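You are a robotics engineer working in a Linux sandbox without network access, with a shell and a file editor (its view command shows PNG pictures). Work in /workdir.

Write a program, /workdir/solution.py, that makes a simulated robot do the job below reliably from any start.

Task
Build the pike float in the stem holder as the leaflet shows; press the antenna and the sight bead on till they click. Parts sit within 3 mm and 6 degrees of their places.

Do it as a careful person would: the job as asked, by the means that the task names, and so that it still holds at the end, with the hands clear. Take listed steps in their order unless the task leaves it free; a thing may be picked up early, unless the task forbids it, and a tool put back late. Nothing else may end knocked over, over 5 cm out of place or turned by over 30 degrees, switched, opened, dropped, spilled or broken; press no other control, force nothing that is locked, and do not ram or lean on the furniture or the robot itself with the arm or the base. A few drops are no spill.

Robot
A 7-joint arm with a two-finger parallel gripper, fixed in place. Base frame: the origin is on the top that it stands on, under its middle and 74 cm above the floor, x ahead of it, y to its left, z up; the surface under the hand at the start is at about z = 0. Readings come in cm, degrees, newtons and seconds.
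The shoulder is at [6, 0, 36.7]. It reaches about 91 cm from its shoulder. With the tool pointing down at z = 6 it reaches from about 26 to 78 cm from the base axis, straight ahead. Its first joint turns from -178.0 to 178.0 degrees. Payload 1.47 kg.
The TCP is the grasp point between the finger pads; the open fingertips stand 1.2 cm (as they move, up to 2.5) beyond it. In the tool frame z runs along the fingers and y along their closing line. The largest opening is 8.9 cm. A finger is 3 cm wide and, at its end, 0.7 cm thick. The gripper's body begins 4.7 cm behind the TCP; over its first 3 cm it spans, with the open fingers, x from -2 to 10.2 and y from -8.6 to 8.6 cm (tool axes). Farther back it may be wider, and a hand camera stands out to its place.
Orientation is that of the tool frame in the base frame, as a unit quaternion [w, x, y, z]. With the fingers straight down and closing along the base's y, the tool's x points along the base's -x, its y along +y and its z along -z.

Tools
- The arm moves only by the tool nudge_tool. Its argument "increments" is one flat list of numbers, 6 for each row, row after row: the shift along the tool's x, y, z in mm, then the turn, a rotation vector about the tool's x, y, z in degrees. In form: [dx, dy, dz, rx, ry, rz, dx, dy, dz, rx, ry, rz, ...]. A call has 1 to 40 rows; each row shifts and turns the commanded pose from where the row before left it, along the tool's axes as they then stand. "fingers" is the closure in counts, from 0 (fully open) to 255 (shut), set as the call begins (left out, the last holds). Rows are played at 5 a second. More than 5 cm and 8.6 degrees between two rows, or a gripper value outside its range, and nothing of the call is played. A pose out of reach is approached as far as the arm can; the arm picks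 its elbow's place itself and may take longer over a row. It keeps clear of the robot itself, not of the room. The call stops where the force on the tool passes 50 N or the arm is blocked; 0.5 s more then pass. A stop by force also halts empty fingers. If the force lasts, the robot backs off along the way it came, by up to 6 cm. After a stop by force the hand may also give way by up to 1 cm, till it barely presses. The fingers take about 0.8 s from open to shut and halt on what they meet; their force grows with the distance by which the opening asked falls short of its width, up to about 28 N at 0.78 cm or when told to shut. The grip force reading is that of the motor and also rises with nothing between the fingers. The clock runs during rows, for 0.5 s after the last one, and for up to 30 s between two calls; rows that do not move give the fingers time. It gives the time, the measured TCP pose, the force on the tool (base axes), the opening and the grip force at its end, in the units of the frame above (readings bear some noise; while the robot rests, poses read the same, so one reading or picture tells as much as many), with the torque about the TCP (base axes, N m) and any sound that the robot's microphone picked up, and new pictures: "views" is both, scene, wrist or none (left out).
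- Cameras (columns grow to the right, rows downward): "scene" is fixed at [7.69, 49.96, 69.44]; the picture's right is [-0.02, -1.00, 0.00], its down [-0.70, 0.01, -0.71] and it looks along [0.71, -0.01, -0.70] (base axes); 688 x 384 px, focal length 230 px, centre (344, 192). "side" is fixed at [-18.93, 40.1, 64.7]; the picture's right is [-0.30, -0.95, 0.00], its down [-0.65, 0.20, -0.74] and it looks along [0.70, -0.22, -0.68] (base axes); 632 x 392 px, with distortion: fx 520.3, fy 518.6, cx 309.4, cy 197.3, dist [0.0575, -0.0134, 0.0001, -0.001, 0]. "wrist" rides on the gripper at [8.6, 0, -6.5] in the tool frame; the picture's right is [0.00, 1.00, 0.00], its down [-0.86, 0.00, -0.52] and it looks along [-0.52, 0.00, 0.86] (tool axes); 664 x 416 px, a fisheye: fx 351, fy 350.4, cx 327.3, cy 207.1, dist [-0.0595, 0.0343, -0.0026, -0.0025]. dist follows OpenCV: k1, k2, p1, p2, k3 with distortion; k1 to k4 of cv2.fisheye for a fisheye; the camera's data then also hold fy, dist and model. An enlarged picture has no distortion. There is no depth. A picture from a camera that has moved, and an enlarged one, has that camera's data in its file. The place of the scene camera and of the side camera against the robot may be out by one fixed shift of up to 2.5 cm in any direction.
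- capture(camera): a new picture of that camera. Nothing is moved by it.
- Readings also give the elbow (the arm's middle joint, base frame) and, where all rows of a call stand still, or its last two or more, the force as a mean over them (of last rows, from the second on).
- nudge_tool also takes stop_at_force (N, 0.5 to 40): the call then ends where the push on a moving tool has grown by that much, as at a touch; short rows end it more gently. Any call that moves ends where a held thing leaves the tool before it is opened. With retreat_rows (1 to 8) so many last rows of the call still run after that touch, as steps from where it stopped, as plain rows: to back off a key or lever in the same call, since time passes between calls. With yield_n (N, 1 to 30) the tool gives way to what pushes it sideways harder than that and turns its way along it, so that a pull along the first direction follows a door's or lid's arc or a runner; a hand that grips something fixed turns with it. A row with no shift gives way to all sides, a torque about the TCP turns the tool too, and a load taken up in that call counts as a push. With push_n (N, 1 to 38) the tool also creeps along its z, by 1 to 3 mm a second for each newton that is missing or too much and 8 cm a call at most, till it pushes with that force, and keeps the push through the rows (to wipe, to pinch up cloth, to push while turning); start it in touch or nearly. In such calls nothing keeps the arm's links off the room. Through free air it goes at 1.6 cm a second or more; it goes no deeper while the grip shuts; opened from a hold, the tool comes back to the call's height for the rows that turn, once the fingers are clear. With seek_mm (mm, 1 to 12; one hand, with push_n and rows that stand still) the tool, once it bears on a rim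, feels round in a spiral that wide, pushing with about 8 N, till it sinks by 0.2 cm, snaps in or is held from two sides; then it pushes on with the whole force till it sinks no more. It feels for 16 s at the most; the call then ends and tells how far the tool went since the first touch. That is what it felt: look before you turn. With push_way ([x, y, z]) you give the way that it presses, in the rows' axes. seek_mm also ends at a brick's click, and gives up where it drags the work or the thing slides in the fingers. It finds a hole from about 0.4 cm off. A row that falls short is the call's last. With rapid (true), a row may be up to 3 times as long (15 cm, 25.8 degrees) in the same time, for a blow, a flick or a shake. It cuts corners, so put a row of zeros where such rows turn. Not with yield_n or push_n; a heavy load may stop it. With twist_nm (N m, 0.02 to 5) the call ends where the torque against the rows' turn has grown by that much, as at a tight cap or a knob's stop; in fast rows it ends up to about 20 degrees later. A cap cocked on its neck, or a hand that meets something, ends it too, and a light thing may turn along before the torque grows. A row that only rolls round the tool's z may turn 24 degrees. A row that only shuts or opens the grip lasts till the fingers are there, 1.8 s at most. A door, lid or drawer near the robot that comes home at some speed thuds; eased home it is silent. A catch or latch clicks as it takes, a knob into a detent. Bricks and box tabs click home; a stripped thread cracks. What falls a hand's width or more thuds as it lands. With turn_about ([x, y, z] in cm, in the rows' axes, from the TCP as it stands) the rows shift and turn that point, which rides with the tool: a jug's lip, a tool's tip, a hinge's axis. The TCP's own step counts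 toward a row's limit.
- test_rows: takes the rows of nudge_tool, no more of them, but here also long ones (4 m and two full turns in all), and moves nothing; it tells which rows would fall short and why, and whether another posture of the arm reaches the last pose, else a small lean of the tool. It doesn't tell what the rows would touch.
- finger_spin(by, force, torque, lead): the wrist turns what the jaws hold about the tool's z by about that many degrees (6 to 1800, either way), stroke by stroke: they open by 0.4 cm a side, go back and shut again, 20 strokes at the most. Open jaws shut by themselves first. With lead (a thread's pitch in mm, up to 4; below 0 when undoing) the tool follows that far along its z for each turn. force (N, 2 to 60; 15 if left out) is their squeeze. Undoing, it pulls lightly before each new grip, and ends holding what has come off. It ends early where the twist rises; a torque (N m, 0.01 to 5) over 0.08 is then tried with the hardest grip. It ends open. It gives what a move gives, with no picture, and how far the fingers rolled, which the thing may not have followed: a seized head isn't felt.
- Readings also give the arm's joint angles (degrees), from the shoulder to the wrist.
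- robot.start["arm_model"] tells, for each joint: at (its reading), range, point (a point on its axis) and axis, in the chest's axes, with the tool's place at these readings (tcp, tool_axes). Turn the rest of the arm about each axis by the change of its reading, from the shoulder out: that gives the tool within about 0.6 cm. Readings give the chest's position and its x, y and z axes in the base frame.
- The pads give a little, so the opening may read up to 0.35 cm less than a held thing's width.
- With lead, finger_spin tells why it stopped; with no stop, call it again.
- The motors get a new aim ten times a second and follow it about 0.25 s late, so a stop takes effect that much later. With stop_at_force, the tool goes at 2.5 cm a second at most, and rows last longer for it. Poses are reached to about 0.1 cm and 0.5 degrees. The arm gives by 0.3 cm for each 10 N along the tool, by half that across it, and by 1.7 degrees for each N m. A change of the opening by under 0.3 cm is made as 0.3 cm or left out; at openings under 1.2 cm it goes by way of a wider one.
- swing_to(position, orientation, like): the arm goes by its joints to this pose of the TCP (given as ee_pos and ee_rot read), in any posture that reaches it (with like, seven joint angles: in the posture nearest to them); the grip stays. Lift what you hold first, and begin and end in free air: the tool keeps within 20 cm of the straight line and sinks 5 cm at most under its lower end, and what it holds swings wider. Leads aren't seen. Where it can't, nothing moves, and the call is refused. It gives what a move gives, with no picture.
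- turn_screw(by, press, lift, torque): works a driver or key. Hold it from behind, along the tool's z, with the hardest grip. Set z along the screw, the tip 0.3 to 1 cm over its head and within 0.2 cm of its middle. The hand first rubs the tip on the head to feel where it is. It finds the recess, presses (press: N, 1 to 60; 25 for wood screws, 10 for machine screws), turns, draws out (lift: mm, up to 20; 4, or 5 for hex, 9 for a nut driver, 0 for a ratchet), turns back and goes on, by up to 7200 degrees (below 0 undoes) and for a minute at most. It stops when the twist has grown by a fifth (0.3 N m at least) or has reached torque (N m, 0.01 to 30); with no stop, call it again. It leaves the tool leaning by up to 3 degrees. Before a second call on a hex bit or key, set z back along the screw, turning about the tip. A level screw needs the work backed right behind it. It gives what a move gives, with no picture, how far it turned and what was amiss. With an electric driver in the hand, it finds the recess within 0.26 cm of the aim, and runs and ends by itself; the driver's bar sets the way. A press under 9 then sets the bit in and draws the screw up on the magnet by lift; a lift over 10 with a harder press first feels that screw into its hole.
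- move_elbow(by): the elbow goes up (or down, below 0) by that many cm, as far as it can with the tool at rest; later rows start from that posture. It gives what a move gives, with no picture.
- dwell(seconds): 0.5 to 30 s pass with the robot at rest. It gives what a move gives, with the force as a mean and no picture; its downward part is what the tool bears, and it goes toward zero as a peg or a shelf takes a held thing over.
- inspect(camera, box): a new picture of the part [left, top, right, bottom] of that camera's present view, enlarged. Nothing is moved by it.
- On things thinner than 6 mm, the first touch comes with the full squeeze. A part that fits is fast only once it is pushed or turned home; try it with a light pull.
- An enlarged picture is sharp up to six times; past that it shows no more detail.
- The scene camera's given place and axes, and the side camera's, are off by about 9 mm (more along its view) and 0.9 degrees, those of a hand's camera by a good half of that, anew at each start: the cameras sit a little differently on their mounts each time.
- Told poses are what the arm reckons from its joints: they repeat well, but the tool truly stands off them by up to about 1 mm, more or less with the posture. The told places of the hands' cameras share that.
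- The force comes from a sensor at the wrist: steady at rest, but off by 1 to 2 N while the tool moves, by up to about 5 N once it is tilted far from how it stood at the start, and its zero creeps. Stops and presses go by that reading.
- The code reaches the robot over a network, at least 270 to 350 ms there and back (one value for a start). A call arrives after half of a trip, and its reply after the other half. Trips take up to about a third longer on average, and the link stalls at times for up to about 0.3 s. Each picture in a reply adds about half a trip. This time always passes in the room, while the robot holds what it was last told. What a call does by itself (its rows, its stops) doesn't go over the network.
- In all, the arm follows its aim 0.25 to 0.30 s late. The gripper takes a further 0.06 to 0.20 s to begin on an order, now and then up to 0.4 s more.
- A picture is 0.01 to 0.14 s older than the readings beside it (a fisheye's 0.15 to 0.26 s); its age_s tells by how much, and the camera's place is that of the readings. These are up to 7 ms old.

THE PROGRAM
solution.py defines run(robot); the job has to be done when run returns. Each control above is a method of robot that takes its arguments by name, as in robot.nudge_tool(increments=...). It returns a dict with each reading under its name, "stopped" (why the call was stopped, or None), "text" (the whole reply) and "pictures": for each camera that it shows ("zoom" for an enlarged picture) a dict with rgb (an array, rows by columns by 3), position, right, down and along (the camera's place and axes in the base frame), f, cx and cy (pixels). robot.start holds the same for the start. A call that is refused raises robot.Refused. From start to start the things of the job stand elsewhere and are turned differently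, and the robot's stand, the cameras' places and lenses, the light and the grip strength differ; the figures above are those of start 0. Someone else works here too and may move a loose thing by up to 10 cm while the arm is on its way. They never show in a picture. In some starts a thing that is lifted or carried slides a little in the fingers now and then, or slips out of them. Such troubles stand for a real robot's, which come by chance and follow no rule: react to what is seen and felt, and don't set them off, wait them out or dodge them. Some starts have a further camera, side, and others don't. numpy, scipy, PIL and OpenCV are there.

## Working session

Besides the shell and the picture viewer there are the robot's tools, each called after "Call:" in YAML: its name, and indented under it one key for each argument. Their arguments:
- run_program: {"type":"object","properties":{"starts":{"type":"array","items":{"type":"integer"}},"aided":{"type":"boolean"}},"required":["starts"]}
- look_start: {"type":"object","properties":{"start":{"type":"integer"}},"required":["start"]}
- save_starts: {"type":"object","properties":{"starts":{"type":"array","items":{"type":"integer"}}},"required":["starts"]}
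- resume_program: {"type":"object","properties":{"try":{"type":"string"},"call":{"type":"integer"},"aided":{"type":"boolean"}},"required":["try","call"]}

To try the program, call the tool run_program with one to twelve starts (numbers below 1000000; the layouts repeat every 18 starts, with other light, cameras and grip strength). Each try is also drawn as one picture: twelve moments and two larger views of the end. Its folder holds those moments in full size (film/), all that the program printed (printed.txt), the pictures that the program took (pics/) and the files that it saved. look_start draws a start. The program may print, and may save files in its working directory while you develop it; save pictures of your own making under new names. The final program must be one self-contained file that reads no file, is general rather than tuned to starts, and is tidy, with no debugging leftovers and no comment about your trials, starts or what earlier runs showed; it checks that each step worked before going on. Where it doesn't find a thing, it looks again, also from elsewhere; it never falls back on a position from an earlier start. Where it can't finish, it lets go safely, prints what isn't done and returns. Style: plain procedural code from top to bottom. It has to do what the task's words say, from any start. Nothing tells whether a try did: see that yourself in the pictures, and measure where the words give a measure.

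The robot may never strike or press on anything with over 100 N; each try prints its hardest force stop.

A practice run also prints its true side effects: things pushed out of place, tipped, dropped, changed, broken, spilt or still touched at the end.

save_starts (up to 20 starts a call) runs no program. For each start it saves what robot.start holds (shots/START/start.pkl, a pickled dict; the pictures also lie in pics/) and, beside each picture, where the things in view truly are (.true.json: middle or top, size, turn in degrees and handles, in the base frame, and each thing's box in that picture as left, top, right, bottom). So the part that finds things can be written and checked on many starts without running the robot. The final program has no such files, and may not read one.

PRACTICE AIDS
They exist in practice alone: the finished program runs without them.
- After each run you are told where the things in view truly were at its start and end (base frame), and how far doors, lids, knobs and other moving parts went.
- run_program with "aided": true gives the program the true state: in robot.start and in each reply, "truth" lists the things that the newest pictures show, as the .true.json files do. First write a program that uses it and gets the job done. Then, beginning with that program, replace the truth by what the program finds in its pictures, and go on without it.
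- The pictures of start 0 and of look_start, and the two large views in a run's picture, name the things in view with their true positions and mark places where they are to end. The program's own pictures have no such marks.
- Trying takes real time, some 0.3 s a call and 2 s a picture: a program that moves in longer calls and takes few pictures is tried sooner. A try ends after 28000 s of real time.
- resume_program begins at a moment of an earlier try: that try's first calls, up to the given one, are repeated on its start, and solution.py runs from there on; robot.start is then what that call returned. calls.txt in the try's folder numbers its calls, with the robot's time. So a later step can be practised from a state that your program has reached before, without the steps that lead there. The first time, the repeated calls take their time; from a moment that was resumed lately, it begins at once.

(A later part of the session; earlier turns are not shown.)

Call:
run_program:
  starts: [3012,3013,3014,3015,3016,3017]
  aided: false

```text
start 3012: the program ran to its end; ended at 911 s after 452 calls; force stops 0; side effects: none; picture: runs/041_start3012/film.png
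truly, at the start (base frame, cm): float stem middle [35.7, 20.6, 8.6], turned 0.0 degrees; small steel ring middle [60.1, 36.9, 0.5], turned -176.0 degrees; large brass ring middle [52.9, 37.5, 0.5], turned -179.0 degrees; balsa belly middle [52.3, 30.5, 2.4], turned -25.0 degrees; black band middle [76.8, 25.1, 0.5], turned 56.0 degrees; orange crown middle [57.4, 13.9, 1.5], turned -61.0 degrees; white collar middle [58.1, 21.1, 0.5], turned 138.0 degrees; lime antenna middle [35.8, 36.6, 3.8], turned 0.0 degrees; red sight bead middle [42.1, 7.6, 1.0], turned 113.0 degrees; peg board middle [35.7, 28.9, 1.7], turned 0.0 degrees; pike float leaflet middle [48.9, 52.4, 13.3], turned 1.0 degrees; thumb nut middle [24.8, 25.7, 0.8], turned 0.0 degrees; steel spacer middle [24.5, 18.2, 0.5], turned 0.0 degrees; thumb nut middle [18.5, 25.7, 0.8], turned 0.0 degrees; steel spacer middle [19.0, 18.2, 0.5], turned 0.0 degrees
truly, at the end (base frame, cm): float stem middle [46.5, 21.7, 8.2], turned -13.0 degrees; small steel ring middle [46.6, 21.7, 3.7], turned -75.0 degrees; large brass ring middle [46.5, 21.7, 4.6], turned -64.0 degrees; balsa belly middle [46.6, 21.7, 7.5], turned -31.0 degrees; black band middle [46.6, 21.7, 10.3], turned 3.0 degrees; orange crown middle [46.5, 21.7, 12.3], turned -49.0 degrees; white collar middle [46.5, 21.7, 14.3], turned 152.0 degrees; lime antenna middle [46.5, 21.7, 17.7], turned 27.0 degrees; red sight bead middle [46.5, 21.7, 20.7], turned 128.0 degrees; peg board middle [35.7, 28.9, 1.7], turned 0.0 degrees; pike float leaflet middle [48.9, 52.4, 13.3], turned 1.0 degrees; thumb nut middle [24.8, 25.7, 0.8], turned 0.0 degrees; steel spacer middle [24.5, 18.2, 0.5], turned 0.0 degrees

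start 3013: the program ran to its end; ended at 4023 s after 1982 calls; force stops 0; side effects: pike belly on the floor; picture: runs/041_start3013/film.png
truly, at the start (base frame, cm): float stem middle [35.3, 17.2, 8.6], turned 6.0 degrees; small steel ring middle [44.8, 17.3, 0.5], turned -82.0 degrees; large brass ring middle [63.9, 21.1, 0.5], turned -107.0 degrees; balsa belly middle [59.1, 34.8, 2.4], turned 175.0 degrees; black band middle [46.4, 10.3, 0.5], turned -6.0 degrees; orange crown middle [55.7, 16.6, 1.5], turned -7.0 degrees; white collar middle [44.7, 39.5, 0.5], turned 137.0 degrees; lime antenna middle [33.6, 33.1, 3.8], turned 6.0 degrees; red sight bead middle [58.9, 29.2, 1.0], turned 20.0 degrees; thumb nut middle [24.8, 30.7, 0.8], turned 0.0 degrees; thumb nut middle [18.5, 30.7, 0.8], turned 0.0 degrees; steel spacer middle [24.5, 23.2, 0.5], turned 0.0 degrees; steel spacer middle [19.0, 23.2, 0.5], turned 0.0 degrees; sinker mould leaflet middle [4.0, 58.1, 13.3], turned 0.0 degrees; mould top middle [4.0, 38.7, 0.8], turned 0.0 degrees; peg board middle [34.4, 25.4, 1.7], turned 6.0 degrees
truly, at the end (base frame, cm): float stem middle [46.5, 26.7, 8.2], turned 18.0 degrees; small steel ring middle [46.5, 26.7, 3.8], turned -19.0 degrees; large brass ring middle [46.6, 26.7, 4.7], turned -111.0 degrees; balsa belly middle [40.8, -73.9, -72.2], turned 4.0 degrees; black band middle [46.4, 10.3, 0.5], turned -6.0 degrees; orange crown middle [55.7, 16.6, 1.5], turned -7.0 degrees; white collar middle [44.7, 39.5, 0.5], turned 137.0 degrees; lime antenna middle [33.6, 33.1, 3.8], turned 6.0 degrees; red sight bead middle [58.9, 29.2, 1.0], turned 20.0 degrees; peg board middle [34.4, 25.4, 1.7], turned 6.0 degrees; pike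 float leaflet middle [46.5, 58.1, 13.3], turned 0.0 degrees; steel spacer middle [24.5, 23.2, 0.5], turned 0.0 degrees; thumb nut middle [24.8, 30.7, 0.8], turned 0.0 degrees
Not fitted: balsa belly, black band, orange crown, white collar, lime antenna, red sight bead

start 3014: the program ran to its end; ended at 977 s after 482 calls; force stops 0; side effects: none; picture: runs/041_start3014/film.png
truly, at the start (base frame, cm): float stem middle [22.9, 24.0, 8.6], turned -4.0 degrees; small steel ring middle [32.8, 36.2, 0.5], turned 132.0 degrees; large brass ring middle [43.3, 18.7, 0.5], turned -99.0 degrees; balsa belly middle [57.7, 19.7, 2.4], turned 68.0 degrees; black band middle [53.0, 29.4, 0.5], turned -70.0 degrees; orange crown middle [41.9, 40.5, 1.5], turned 130.0 degrees; white collar middle [45.7, 14.5, 0.5], turned -121.0 degrees; lime antenna middle [24.1, 39.9, 3.8], turned -4.0 degrees; red sight bead middle [28.0, 16.3, 1.0], turned 171.0 degrees; peg board middle [23.5, 32.2, 1.7], turned -4.0 degrees; steel spacer middle [14.5, 23.2, 0.5], turned 0.0 degrees
truly, at the end (base frame, cm): float stem middle [36.5, 26.7, 8.2], turned -11.0 degrees; small steel ring middle [36.5, 26.7, 3.7], turned 98.0 degrees; large brass ring middle [36.5, 26.7, 4.6], turned -80.0 degrees; balsa belly middle [36.5, 26.7, 7.5], turned 92.0 degrees; black band middle [36.5, 26.7, 10.3], turned -61.0 degrees; orange crown middle [36.5, 26.7, 12.3], turned 136.0 degrees; white collar middle [36.5, 26.7, 14.3], turned -105.0 degrees; lime antenna middle [36.5, 26.7, 17.7], turned 33.0 degrees; red sight bead middle [36.5, 26.7, 20.7], turned -172.0 degrees; peg board middle [23.5, 32.2, 1.7], turned -4.0 degrees; thumb nut middle [14.8, 30.7,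 0.8], turned 0.0 degrees; pike float leaflet middle [37.6, 58.2, 13.3], turned 1.0 degrees; steel spacer middle [14.5, 23.2, 0.5], turned 0.0 degrees; thumb nut middle [8.5, 30.7, 0.8], turned 0.0 degrees; steel spacer middle [9.0, 23.2, 0.5], turned 0.0 degrees

start 3015: the program ran to its end; ended at 1222 s after 590 calls; force stops 0; side effects: none; picture: runs/041_start3015/film.png
truly, at the start (base frame, cm): float stem middle [44.0, 22.2, 8.6], turned 0.0 degrees; small steel ring middle [59.4, 20.4, 0.5], turned -27.0 degrees; large brass ring middle [70.0, 31.5, 0.5], turned 71.0 degrees; balsa belly middle [54.0, 42.2, 2.4], turned 169.0 degrees; black band middle [53.1, 14.0, 0.5], turned 58.0 degrees; orange crown middle [82.9, 32.2, 1.5], turned 175.0 degrees; white collar middle [59.6, 14.2, 0.5], turned -24.0 degrees; lime antenna middle [44.0, 38.2, 3.8], turned 0.0 degrees; red sight bead middle [73.9, 38.1, 1.0], turned -11.0 degrees; sinker mould leaflet middle [14.0, 58.1, 13.3], turned 0.0 degrees; thumb nut middle [28.5, 30.7, 0.8], turned 0.0 degrees; mould top middle [14.0, 38.7, 0.8], turned 0.0 degrees; thumb nut middle [34.8, 30.7, 0.8], turned 0.0 degrees; steel spacer middle [29.0, 23.2, 0.5], turned 0.0 degrees; steel spacer middle [34.5, 23.2, 0.5], turned 0.0 degrees; peg board middle [44.0, 30.4, 1.7], turned 0.0 degrees
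truly, at the end (base frame, cm): float stem middle [56.5, 26.7, 8.2], turned 2.0 degrees; small steel ring middle [56.5, 26.7, 3.7], turned 115.0 degrees; large brass ring middle [56.5, 26.7, 4.6], turned 59.0 degrees; balsa belly middle [56.5, 26.6, 7.5], turned -114.0 degrees; black band middle [56.5, 26.7, 10.3], turned 70.0 degrees; orange crown middle [56.5, 26.7, 12.3], turned 176.0 degrees; white collar middle [56.5, 26.7, 14.3], turned -8.0 degrees; lime antenna middle [56.5, 26.7, 17.7], turned -82.0 degrees; red sight bead middle [56.5, 26.7, 20.7], turned 25.0 degrees; peg board middle [44.0, 30.4, 1.7], turned 0.0 degrees; steel spacer middle [34.5, 23.2, 0.5], turned 0.0 degrees; thumb nut middle [34.8, 30.7, 0.8], turned 0.0 degrees; steel spacer middle [29.0, 23.2, 0.5], turned 0.0 degrees; thumb nut middle [28.5, 30.7, 0.8], turned 0.0 degrees

start 3016: the program ran to its end; ended at 931 s after 462 calls; force stops 0; side effects: none; picture: runs/041_start3016/film.png
truly, at the start (base frame, cm): float stem middle [29.0, 22.2, 8.6], turned 0.0 degrees; small steel ring middle [35.0, 9.8, 0.5], turned -1.0 degrees; large brass ring middle [39.3, 18.9, 0.5], turned 123.0 degrees; balsa belly middle [53.4, 37.6, 2.4], turned -125.0 degrees; black band middle [43.3, 41.5, 0.5], turned 57.0 degrees; orange crown middle [62.2, 25.8, 1.5], turned 60.0 degrees; white collar middle [38.3, 8.7, 0.5], turned -7.0 degrees; lime antenna middle [29.0, 38.2, 3.8], turned 0.0 degrees; red sight bead middle [18.9, 39.9, 1.0], turned -130.0 degrees; thumb nut middle [13.5, 30.7, 0.8], turned 0.0 degrees; thumb nut middle [19.8, 30.7, 0.8], turned 0.0 degrees; sinker mould leaflet middle [-1.0, 58.1, 13.3], turned 0.0 degrees; mould top middle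 [-1.0, 38.7, 0.8], turned 0.0 degrees; steel spacer middle [14.0, 23.2, 0.5], turned 0.0 degrees; steel spacer middle [19.5, 23.2, 0.5], turned 0.0 degrees; peg board middle [29.0, 30.4, 1.7], turned 0.0 degrees
truly, at the end (base frame, cm): float stem middle [41.5, 26.7, 8.2], turned -10.0 degrees; small steel ring middle [41.5, 26.7, 3.7], turned 52.0 degrees; large brass ring middle [41.5, 26.7, 4.6], turned 100.0 degrees; balsa belly middle [41.5, 26.7, 7.5], turned -127.0 degrees; black band middle [41.5, 26.7, 10.3], turned 153.0 degrees; orange crown middle [41.5, 26.7, 12.3], turned 70.0 degrees; white collar middle [41.5, 26.7, 14.3], turned -9.0 degrees; lime antenna middle [41.5, 26.7, 17.7], turned -37.0 degrees; red sight bead middle [41.5, 26.7, 20.7], turned -129.0 degrees; peg board middle [29.0, 30.4, 1.7], turned 0.0 degrees; pike float leaflet middle [41.5, 58.1, 13.3], turned 0.0 degrees; thumb nut middle [19.8, 30.7, 0.8], turned 0.0 degrees; steel spacer middle [19.5, 23.2, 0.5], turned 0.0 degrees; thumb nut middle [13.5, 30.7, 0.8], turned 0.0 degrees; steel spacer middle [14.0, 23.2, 0.5], turned 0.0 degrees

start 3017: the program ran to its end; ended at 1004 s after 506 calls; force stops 0; side effects: none; picture: runs/041_start3017/film.png
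truly, at the start (base frame, cm): float stem middle [28.1, 21.1, 8.6], turned 0.0 degrees; small steel ring middle [39.8, 40.2, 0.5], turned 79.0 degrees; large brass ring middle [56.1, 31.1, 0.5], turned -34.0 degrees; balsa belly middle [48.9, 13.1, 2.4], turned -8.0 degrees; black band middle [30.8, 12.4, 0.5], turned -53.0 degrees; orange crown middle [51.2, 22.1, 1.5], turned 94.0 degrees; white collar middle [22.7, 46.1, 0.5], turned -58.0 degrees; lime antenna middle [28.0, 37.1, 3.8], turned 0.0 degrees; red sight bead middle [65.9, 26.8, 1.0], turned 133.0 degrees; stock red and navy float middle [59.8, -33.3, 30.2], turned 31.0 degrees; stock red and navy float middle [62.3, -32.6, 30.2], turned 158.0 degrees; blue-lidded stock jar middle [60.7, -35.0, 37.1], turned 180.0 degrees; stock red and navy float middle [60.8, -35.0, 30.2], turned -154.0 degrees
truly, at the end (base frame, cm): float stem middle [41.5, 26.7, 8.2], turned -8.0 degrees; small steel ring middle [41.5, 26.7, 3.7], turned -180.0 degrees; large brass ring middle [41.6, 26.7, 4.6], turned -24.0 degrees; balsa belly middle [41.6, 26.6, 7.5], turned 12.0 degrees; black band middle [41.5, 26.6, 10.3], turned -39.0 degrees; orange crown middle [41.6, 26.6, 12.3], turned 144.0 degrees; white collar middle [41.6, 26.6, 14.3], turned 5.0 degrees; lime antenna middle [41.5, 26.6, 17.7], turned -106.0 degrees; red sight bead middle [41.5, 26.6, 20.7], turned 143.0 degrees; peg board middle [28.1, 29.3, 1.7], turned 0.0 degrees; steel spacer middle [19.5, 23.2, 0.5], turned 0.0 degrees; thumb nut middle [19.8, 30.7, 0.8], turned 0.0 degrees; pike float leaflet middle [50.3, 56.3, 13.3], turned -5.0 degrees; steel spacer middle [14.0, 23.2, 0.5], turned 0.0 degrees
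```

```bash
cd /workdir/runs && python3 - <<'E'
import glob,re
for d in sorted(glob.glob('039_*')+glob.glob('040_*')+glob.glob('041_*')):
    L=[l.split() for l in open(d+'/calls.txt')]
    s=''.join({'nudge_tool':'n','swing_to':'S','capture':'c','inspect':'i'}.get(l[3],'?') for l in L)
    T=[m.start() for m in re.finditer(r'(?:Sn*c(?!i)n*){4,}',s)]
    print(d,len(T),[(t+1,s[max(t-22,0):t]) for t in T[:4]])
    if d.endswith('3013'):
        t=T[0]; print('   ',' '.join(f'{l[0]}:{l[1]}:{l[3][:3]}' for l in L[t-16:t+1]))
E
```

```text
039_start3000 1 [(223, 'nnnnnnnninnnSnnnnnnnnn')]
039_start3001 1 [(320, 'iSciSciScinSninnninnnn')]
039_start3002 1 [(245, 'inSncinSciSciSciSciSci')]
039_start3003 2 [(123, 'ScinSnninnnnnnnninnnnn'), (238, 'inSninnnnnnnninnSnnnnn')]
039_start3004 0 []
039_start3005 1 [(260, 'iSciScinSninnnnnninnnn')]
040_start3006 0 []
040_start3007 1 [(200, 'iSciSciSciSciSciSciSci')]
040_start3008 0 []
040_start3009 0 []
040_start3010 0 []
040_start3011 5 [(63, 'iScinSninnninnSninnnnn'), (279, 'iSciScinSninnnnnninnnn'), (513, 'ciScinSninnnnninnSnnnn'), (588, 'nnnnSciSciSciSciSciSci')]
041_start3012 0 []
041_start3013 28 [(188, 'cinSninnnnnnnninnSnnnn'), (275, 'ncinSciSciSciSciSciSci'), (339, 'nSciSciSciSciSciSciSci'), (403, 'ncinSciSciSciSciSciSci')]
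    172:382.6:nud 173:383.6:nud 174:384.7:nud 175:385.7:nud 176:386.7:nud 177:387.8:nud 178:390.1:nud 179:392.0:nud 180:392.3:ins 181:395.1:nud 182:396.3:nud 183:398.4:swi 184:400.7:nud 185:402.3:nud 186:404.4:nud 187:406.2:nud 188:410.0:swi
041_start3014 0 []
041_start3015 2 [(278, 'SciSciSciScinSnninnnnn'), (402, 'iScinSninnnnnninnSnnnn')]
041_start3016 0 []
041_start3017 1 [(353, 'iScinSninnnnnnnninnnnn')]
```

View /workdir/runs/041_start3013/film.png

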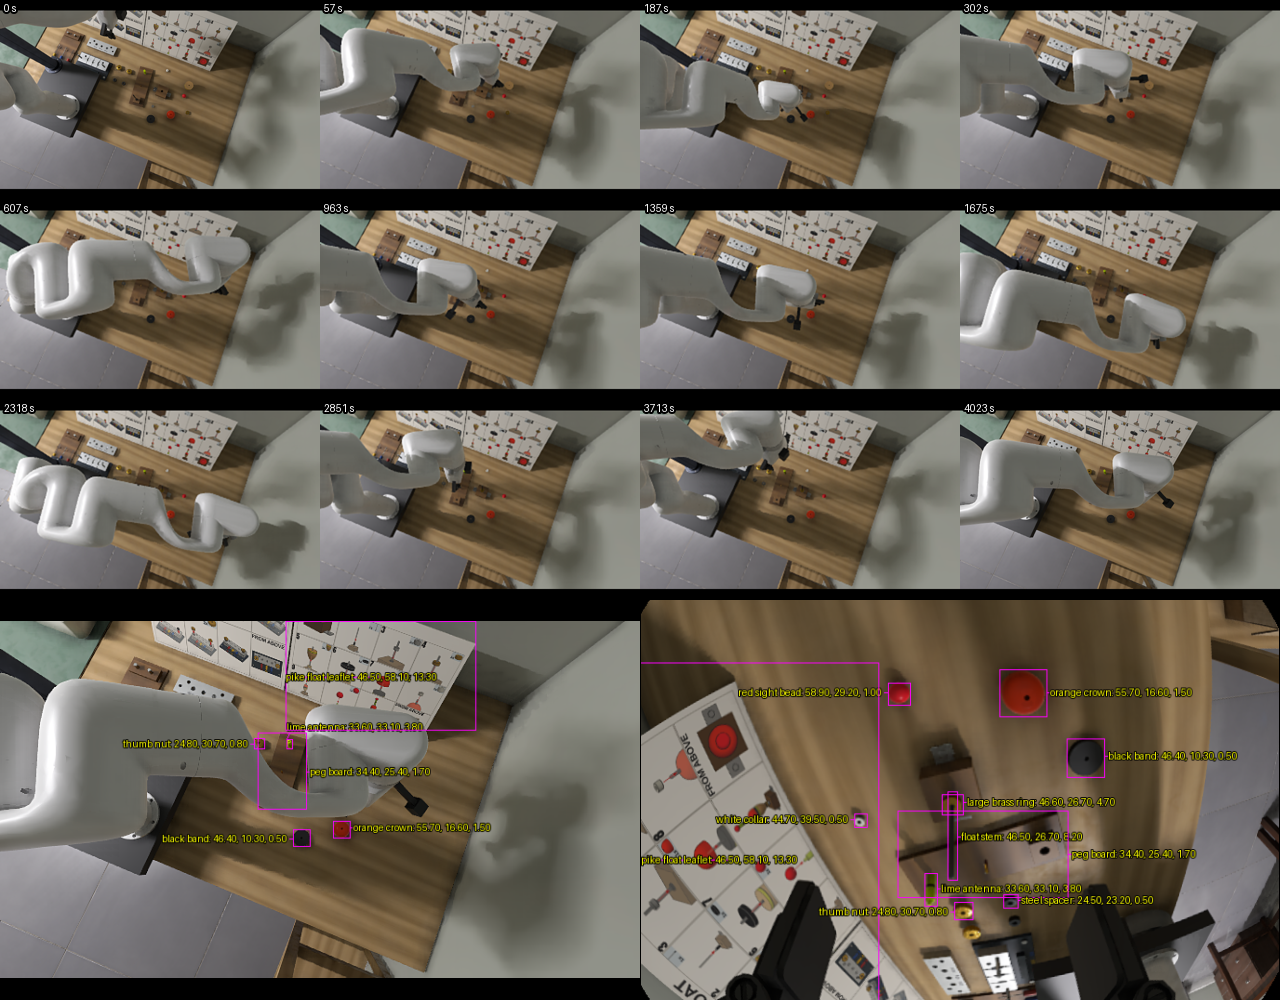

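```bash
cd /workdir && cmp solution.py dev/bak7/solution_final_v3.py && cat > solution.py <<'E'
def run(robot):
    print(robot.start["ee_pos"], "opening", robot.start["opening"], "stopped:", robot.start["stopped"])
E
```

```text
(no output)
```

Call:
resume_program:
  try: "041_start3013"
  call: 182

```text
start 3013: the program ran to its end; ended at 396 s after 0 calls; force stops 0; side effects: none; picture: runs/042_start3013/film.png
truly, at the start (base frame, cm): float stem middle [35.3, 17.2, 8.6], turned 6.0 degrees; small steel ring middle [44.8, 17.3, 0.5], turned -82.0 degrees; large brass ring middle [63.9, 21.1, 0.5], turned -107.0 degrees; balsa belly middle [59.1, 34.8, 2.4], turned 175.0 degrees; black band middle [46.4, 10.3, 0.5], turned -6.0 degrees; orange crown middle [55.7, 16.6, 1.5], turned -7.0 degrees; white collar middle [44.7, 39.5, 0.5], turned 137.0 degrees; lime antenna middle [33.6, 33.1, 3.8], turned 6.0 degrees; red sight bead middle [58.9, 29.2, 1.0], turned 20.0 degrees; thumb nut middle [24.8, 30.7, 0.8], turned 0.0 degrees; thumb nut middle [18.5, 30.7, 0.8], turned 0.0 degrees; steel spacer middle [24.5, 23.2, 0.5], turned 0.0 degrees; steel spacer middle [19.0, 23.2, 0.5], turned 0.0 degrees; sinker mould leaflet middle [4.0, 58.1, 13.3], turned 0.0 degrees; mould top middle [4.0, 38.7, 0.8], turned 0.0 degrees; peg board middle [34.4, 25.4, 1.7], turned 6.0 degrees
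truly, at the end (base frame, cm): 
[59.18, 34.77, 10.53] opening 0.0 stopped: stopped in row 1: the held thing left the tool; the commanded pose is now the measured one
```

Call:
resume_program:
  try: "040_start3011"
  call: 58

```text
start 3011: the program ran to its end; ended at 126 s after 0 calls; force stops 0; side effects: none; picture: runs/043_start3011/film.png
truly, at the start (base frame, cm): float stem middle [26.4, -36.5, 8.6], turned -77.0 degrees; small steel ring middle [29.8, -72.5, 0.5], turned -105.0 degrees; large brass ring middle [18.1, -35.9, 0.5], turned -117.0 degrees; balsa belly middle [16.8, -47.8, 2.4], turned -53.0 degrees; black band middle [38.1, -63.8, 0.5], turned 150.0 degrees; orange crown middle [40.6, -45.3, 1.5], turned -97.0 degrees; white collar middle [18.2, -20.1, 0.5], turned -85.0 degrees; lime antenna middle [42.0, -32.9, 3.8], turned -77.0 degrees; red sight bead middle [23.9, -55.4, 1.0], turned -37.0 degrees; steel spacer middle [23.2, -24.5, 0.5], turned -90.0 degrees; steel spacer middle [23.2, -19.0, 0.5], turned -90.0 degrees; thumb nut middle [30.7, -24.8, 0.8], turned -90.0 degrees; peg board middle [34.5, -34.6, 1.7], turned -77.0 degrees; thumb nut middle [30.7, -18.5, 0.8], turned -90.0 degrees
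truly, at the end (base frame, cm): float stem middle [22.9, -44.8, 7.6], turned -79.0 degrees; small steel ring middle [29.8, -72.5, 0.5], turned -105.0 degrees; large brass ring middle [18.1, -35.9, 0.5], turned -117.0 degrees; balsa belly middle [16.8, -47.8, 2.4], turned -53.0 degrees; black band middle [38.1, -63.8, 0.5], turned 150.0 degrees; orange crown middle [40.6, -45.3, 1.5], turned -97.0 degrees; white collar middle [18.2, -20.1, 0.5], turned -85.0 degrees; lime antenna middle [42.0, -32.9, 3.8], turned -77.0 degrees; red sight bead middle [23.9, -55.4, 1.0], turned -37.0 degrees; peg board middle [34.5, -34.6, 1.7], turned -77.0 degrees; steel spacer middle [23.2, -24.5, 0.5], turned -90.0 degrees; thumb nut middle [30.7, -24.8, 0.8], turned -90.0 degrees; steel spacer middle [23.2, -19.0, 0.5], turned -90.0 degrees; thumb nut middle [30.7, -18.5, 0.8], turned -90.0 degrees; pike float leaflet middle [58.1, -46.5, 13.3], turned -90.0 degrees
[24.1, -44.21, 19.98] opening 0.0 stopped: stopped in row 3: the held thing left the tool; the commanded pose is now the measured one
```

Call:
resume_program:
  try: "039_start3003"
  call: 118

```text
start 3003: the program ran to its end; ended at 231 s after 0 calls; force stops 0; side effects: none; picture: runs/044_start3003/film.png
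truly, at the start (base frame, cm): float stem middle [22.8, 20.0, 8.6], turned -3.0 degrees; small steel ring middle [27.2, 11.9, 0.5], turned 127.0 degrees; large brass ring middle [44.7, 25.0, 0.5], turned -141.0 degrees; balsa belly middle [20.6, 45.9, 2.4], turned -27.0 degrees; black band middle [57.1, 21.8, 0.5], turned 2.0 degrees; orange crown middle [40.2, 34.7, 1.5], turned -27.0 degrees; white collar middle [36.1, 17.1, 0.5], turned 157.0 degrees; lime antenna middle [23.5, 36.0, 3.8], turned -3.0 degrees; red sight bead middle [60.9, 35.6, 1.0], turned 25.0 degrees; stock red and navy float middle [57.3, -32.6, 30.2], turned 158.0 degrees; blue-lidded stock jar middle [55.7, -35.0, 37.1], turned 180.0 degrees
truly, at the end (base frame, cm): float stem middle [36.6, 26.6, 8.2], turned -7.0 degrees; small steel ring middle [20.2, 7.0, 0.5], turned 118.0 degrees; large brass ring middle [44.7, 25.0, 0.5], turned -141.0 degrees; balsa belly middle [20.6, 45.9, 2.4], turned -27.0 degrees; black band middle [57.1, 21.8, 0.5], turned 2.0 degrees; orange crown middle [40.2, 34.7, 1.5], turned -27.0 degrees; white collar middle [36.1, 17.1, 0.5], turned 157.0 degrees; lime antenna middle [23.5, 35.9, 3.8], turned -3.0 degrees; red sight bead middle [60.9, 35.6, 1.0], turned 25.0 degrees; peg board middle [23.2, 28.2, 1.7], turned -3.0 degrees; steel spacer middle [14.5, 23.2, 0.5], turned 0.0 degrees; steel spacer middle [9.0, 23.2, 0.5], turned 0.0 degrees; thumb nut middle [14.8, 30.7, 0.8], turned 0.0 degrees; thumb nut middle [8.5, 30.7, 0.8], turned 0.0 degrees; mould top middle [-6.0, 38.7, 0.8], turned 0.0 degrees
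[27.13, 11.9, 2.71] opening 1.21 stopped: None
```

Call:
resume_program:
  try: "041_start3017"
  call: 348

```text
start 3017: the program ran to its end; ended at 714 s after 0 calls; force stops 0; side effects: none; picture: runs/045_start3017/film.png
truly, at the start (base frame, cm): float stem middle [28.1, 21.1, 8.6], turned 0.0 degrees; small steel ring middle [39.8, 40.2, 0.5], turned 79.0 degrees; large brass ring middle [56.1, 31.1, 0.5], turned -34.0 degrees; balsa belly middle [48.9, 13.1, 2.4], turned -8.0 degrees; black band middle [30.8, 12.4, 0.5], turned -53.0 degrees; orange crown middle [51.2, 22.1, 1.5], turned 94.0 degrees; white collar middle [22.7, 46.1, 0.5], turned -58.0 degrees; lime antenna middle [28.0, 37.1, 3.8], turned 0.0 degrees; red sight bead middle [65.9, 26.8, 1.0], turned 133.0 degrees; stock red and navy float middle [59.8, -33.3, 30.2], turned 31.0 degrees; stock red and navy float middle [62.3, -32.6, 30.2], turned 158.0 degrees; blue-lidded stock jar middle [60.7, -35.0, 37.1], turned 180.0 degrees; stock red and navy float middle [60.8, -35.0, 30.2], turned -154.0 degrees
truly, at the end (base frame, cm): float stem middle [41.5, 26.7, 8.2], turned -9.0 degrees; small steel ring middle [41.5, 26.7, 3.7], turned 180.0 degrees; large brass ring middle [41.5, 26.7, 4.6], turned -25.0 degrees; balsa belly middle [41.5, 26.6, 7.5], turned 12.0 degrees; black band middle [41.5, 26.6, 10.3], turned -39.0 degrees; orange crown middle [41.5, 26.7, 12.3], turned 144.0 degrees; white collar middle [41.5, 26.6, 14.3], turned 6.0 degrees; lime antenna middle [28.1, 37.0, 3.8], turned -4.0 degrees; red sight bead middle [65.9, 26.8, 1.0], turned 133.0 degrees; peg board middle [28.1, 29.3, 1.7], turned 0.0 degrees; thumb nut middle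 [19.8, 30.7, 0.8], turned 0.0 degrees; thumb nut middle [13.5, 30.7, 0.8], turned 0.0 degrees; steel spacer middle [19.5, 23.2, 0.5], turned 0.0 degrees; pike float leaflet middle [50.3, 56.3, 13.3], turned -5.0 degrees; mould top middle [-1.0, 38.7, 0.8], turned 0.0 degrees; sinker mould leaflet middle [-1.0, 58.1, 13.3], turned 0.0 degrees
[28.1, 36.96, 10.09] opening 0.51 stopped: None
```

Call:
resume_program:
  try: "041_start3015"
  call: 397

```text
start 3015: the program ran to its end; ended at 840 s after 0 calls; force stops 0; side effects: none; picture: runs/046_start3015/film.png
truly, at the start (base frame, cm): float stem middle [44.0, 22.2, 8.6], turned 0.0 degrees; small steel ring middle [59.4, 20.4, 0.5], turned -27.0 degrees; large brass ring middle [70.0, 31.5, 0.5], turned 71.0 degrees; balsa belly middle [54.0, 42.2, 2.4], turned 169.0 degrees; black band middle [53.1, 14.0, 0.5], turned 58.0 degrees; orange crown middle [82.9, 32.2, 1.5], turned 175.0 degrees; white collar middle [59.6, 14.2, 0.5], turned -24.0 degrees; lime antenna middle [44.0, 38.2, 3.8], turned 0.0 degrees; red sight bead middle [73.9, 38.1, 1.0], turned -11.0 degrees; sinker mould leaflet middle [14.0, 58.1, 13.3], turned 0.0 degrees; thumb nut middle [28.5, 30.7, 0.8], turned 0.0 degrees; mould top middle [14.0, 38.7, 0.8], turned 0.0 degrees; thumb nut middle [34.8, 30.7, 0.8], turned 0.0 degrees; steel spacer middle [29.0, 23.2, 0.5], turned 0.0 degrees; steel spacer middle [34.5, 23.2, 0.5], turned 0.0 degrees; peg board middle [44.0, 30.4, 1.7], turned 0.0 degrees
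truly, at the end (base frame, cm): float stem middle [56.5, 26.7, 8.2], turned 2.0 degrees; small steel ring middle [56.5, 26.7, 3.7], turned 115.0 degrees; large brass ring middle [56.5, 26.7, 4.6], turned 58.0 degrees; balsa belly middle [56.5, 26.7, 7.5], turned -114.0 degrees; black band middle [56.5, 26.6, 10.3], turned 70.0 degrees; orange crown middle [56.5, 26.7, 12.3], turned 176.0 degrees; white collar middle [56.6, 26.7, 14.3], turned -8.0 degrees; lime antenna middle [52.5, 14.3, 0.6], turned 110.0 degrees; red sight bead middle [73.9, 38.1, 1.0], turned -11.0 degrees; peg board middle [44.0, 30.4, 1.7], turned 0.0 degrees; steel spacer middle [34.5, 23.2, 0.5], turned 0.0 degrees; thumb nut middle [34.8, 30.7, 0.8], turned 0.0 degrees; steel spacer middle [29.0, 23.2, 0.5], turned 0.0 degrees; thumb nut middle [28.5, 30.7, 0.8], turned 0.0 degrees; pike float leaflet middle [56.5, 58.0, 13.3], turned 0.0 degrees
[55.6, 22.21, 29.0] opening 0.0 stopped: the held thing left the tool; the commanded pose is now the measured one
```

```bash
cd /workdir && cp dev/bak7/solution_final_v3.py solution.py && cmp solution.py runs/041_start3017/solution.py && echo "final file restored" && wc -l solution.py
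```

```text
final file restored
1278 solution.py
```

```bash
cd /workdir && for d in 039_start3000 040_start3011 041_start3017; do cmp solution.py runs/$d/solution.py && echo "same as $d"; done; python3 -c "import solution; print(callable(solution.run))"; grep -c "pickle\|open(\|truth" solution.py; rm -rf __pycache__
```

```text
same as 039_start3000
same as 040_start3011
same as 041_start3017
True
0
```

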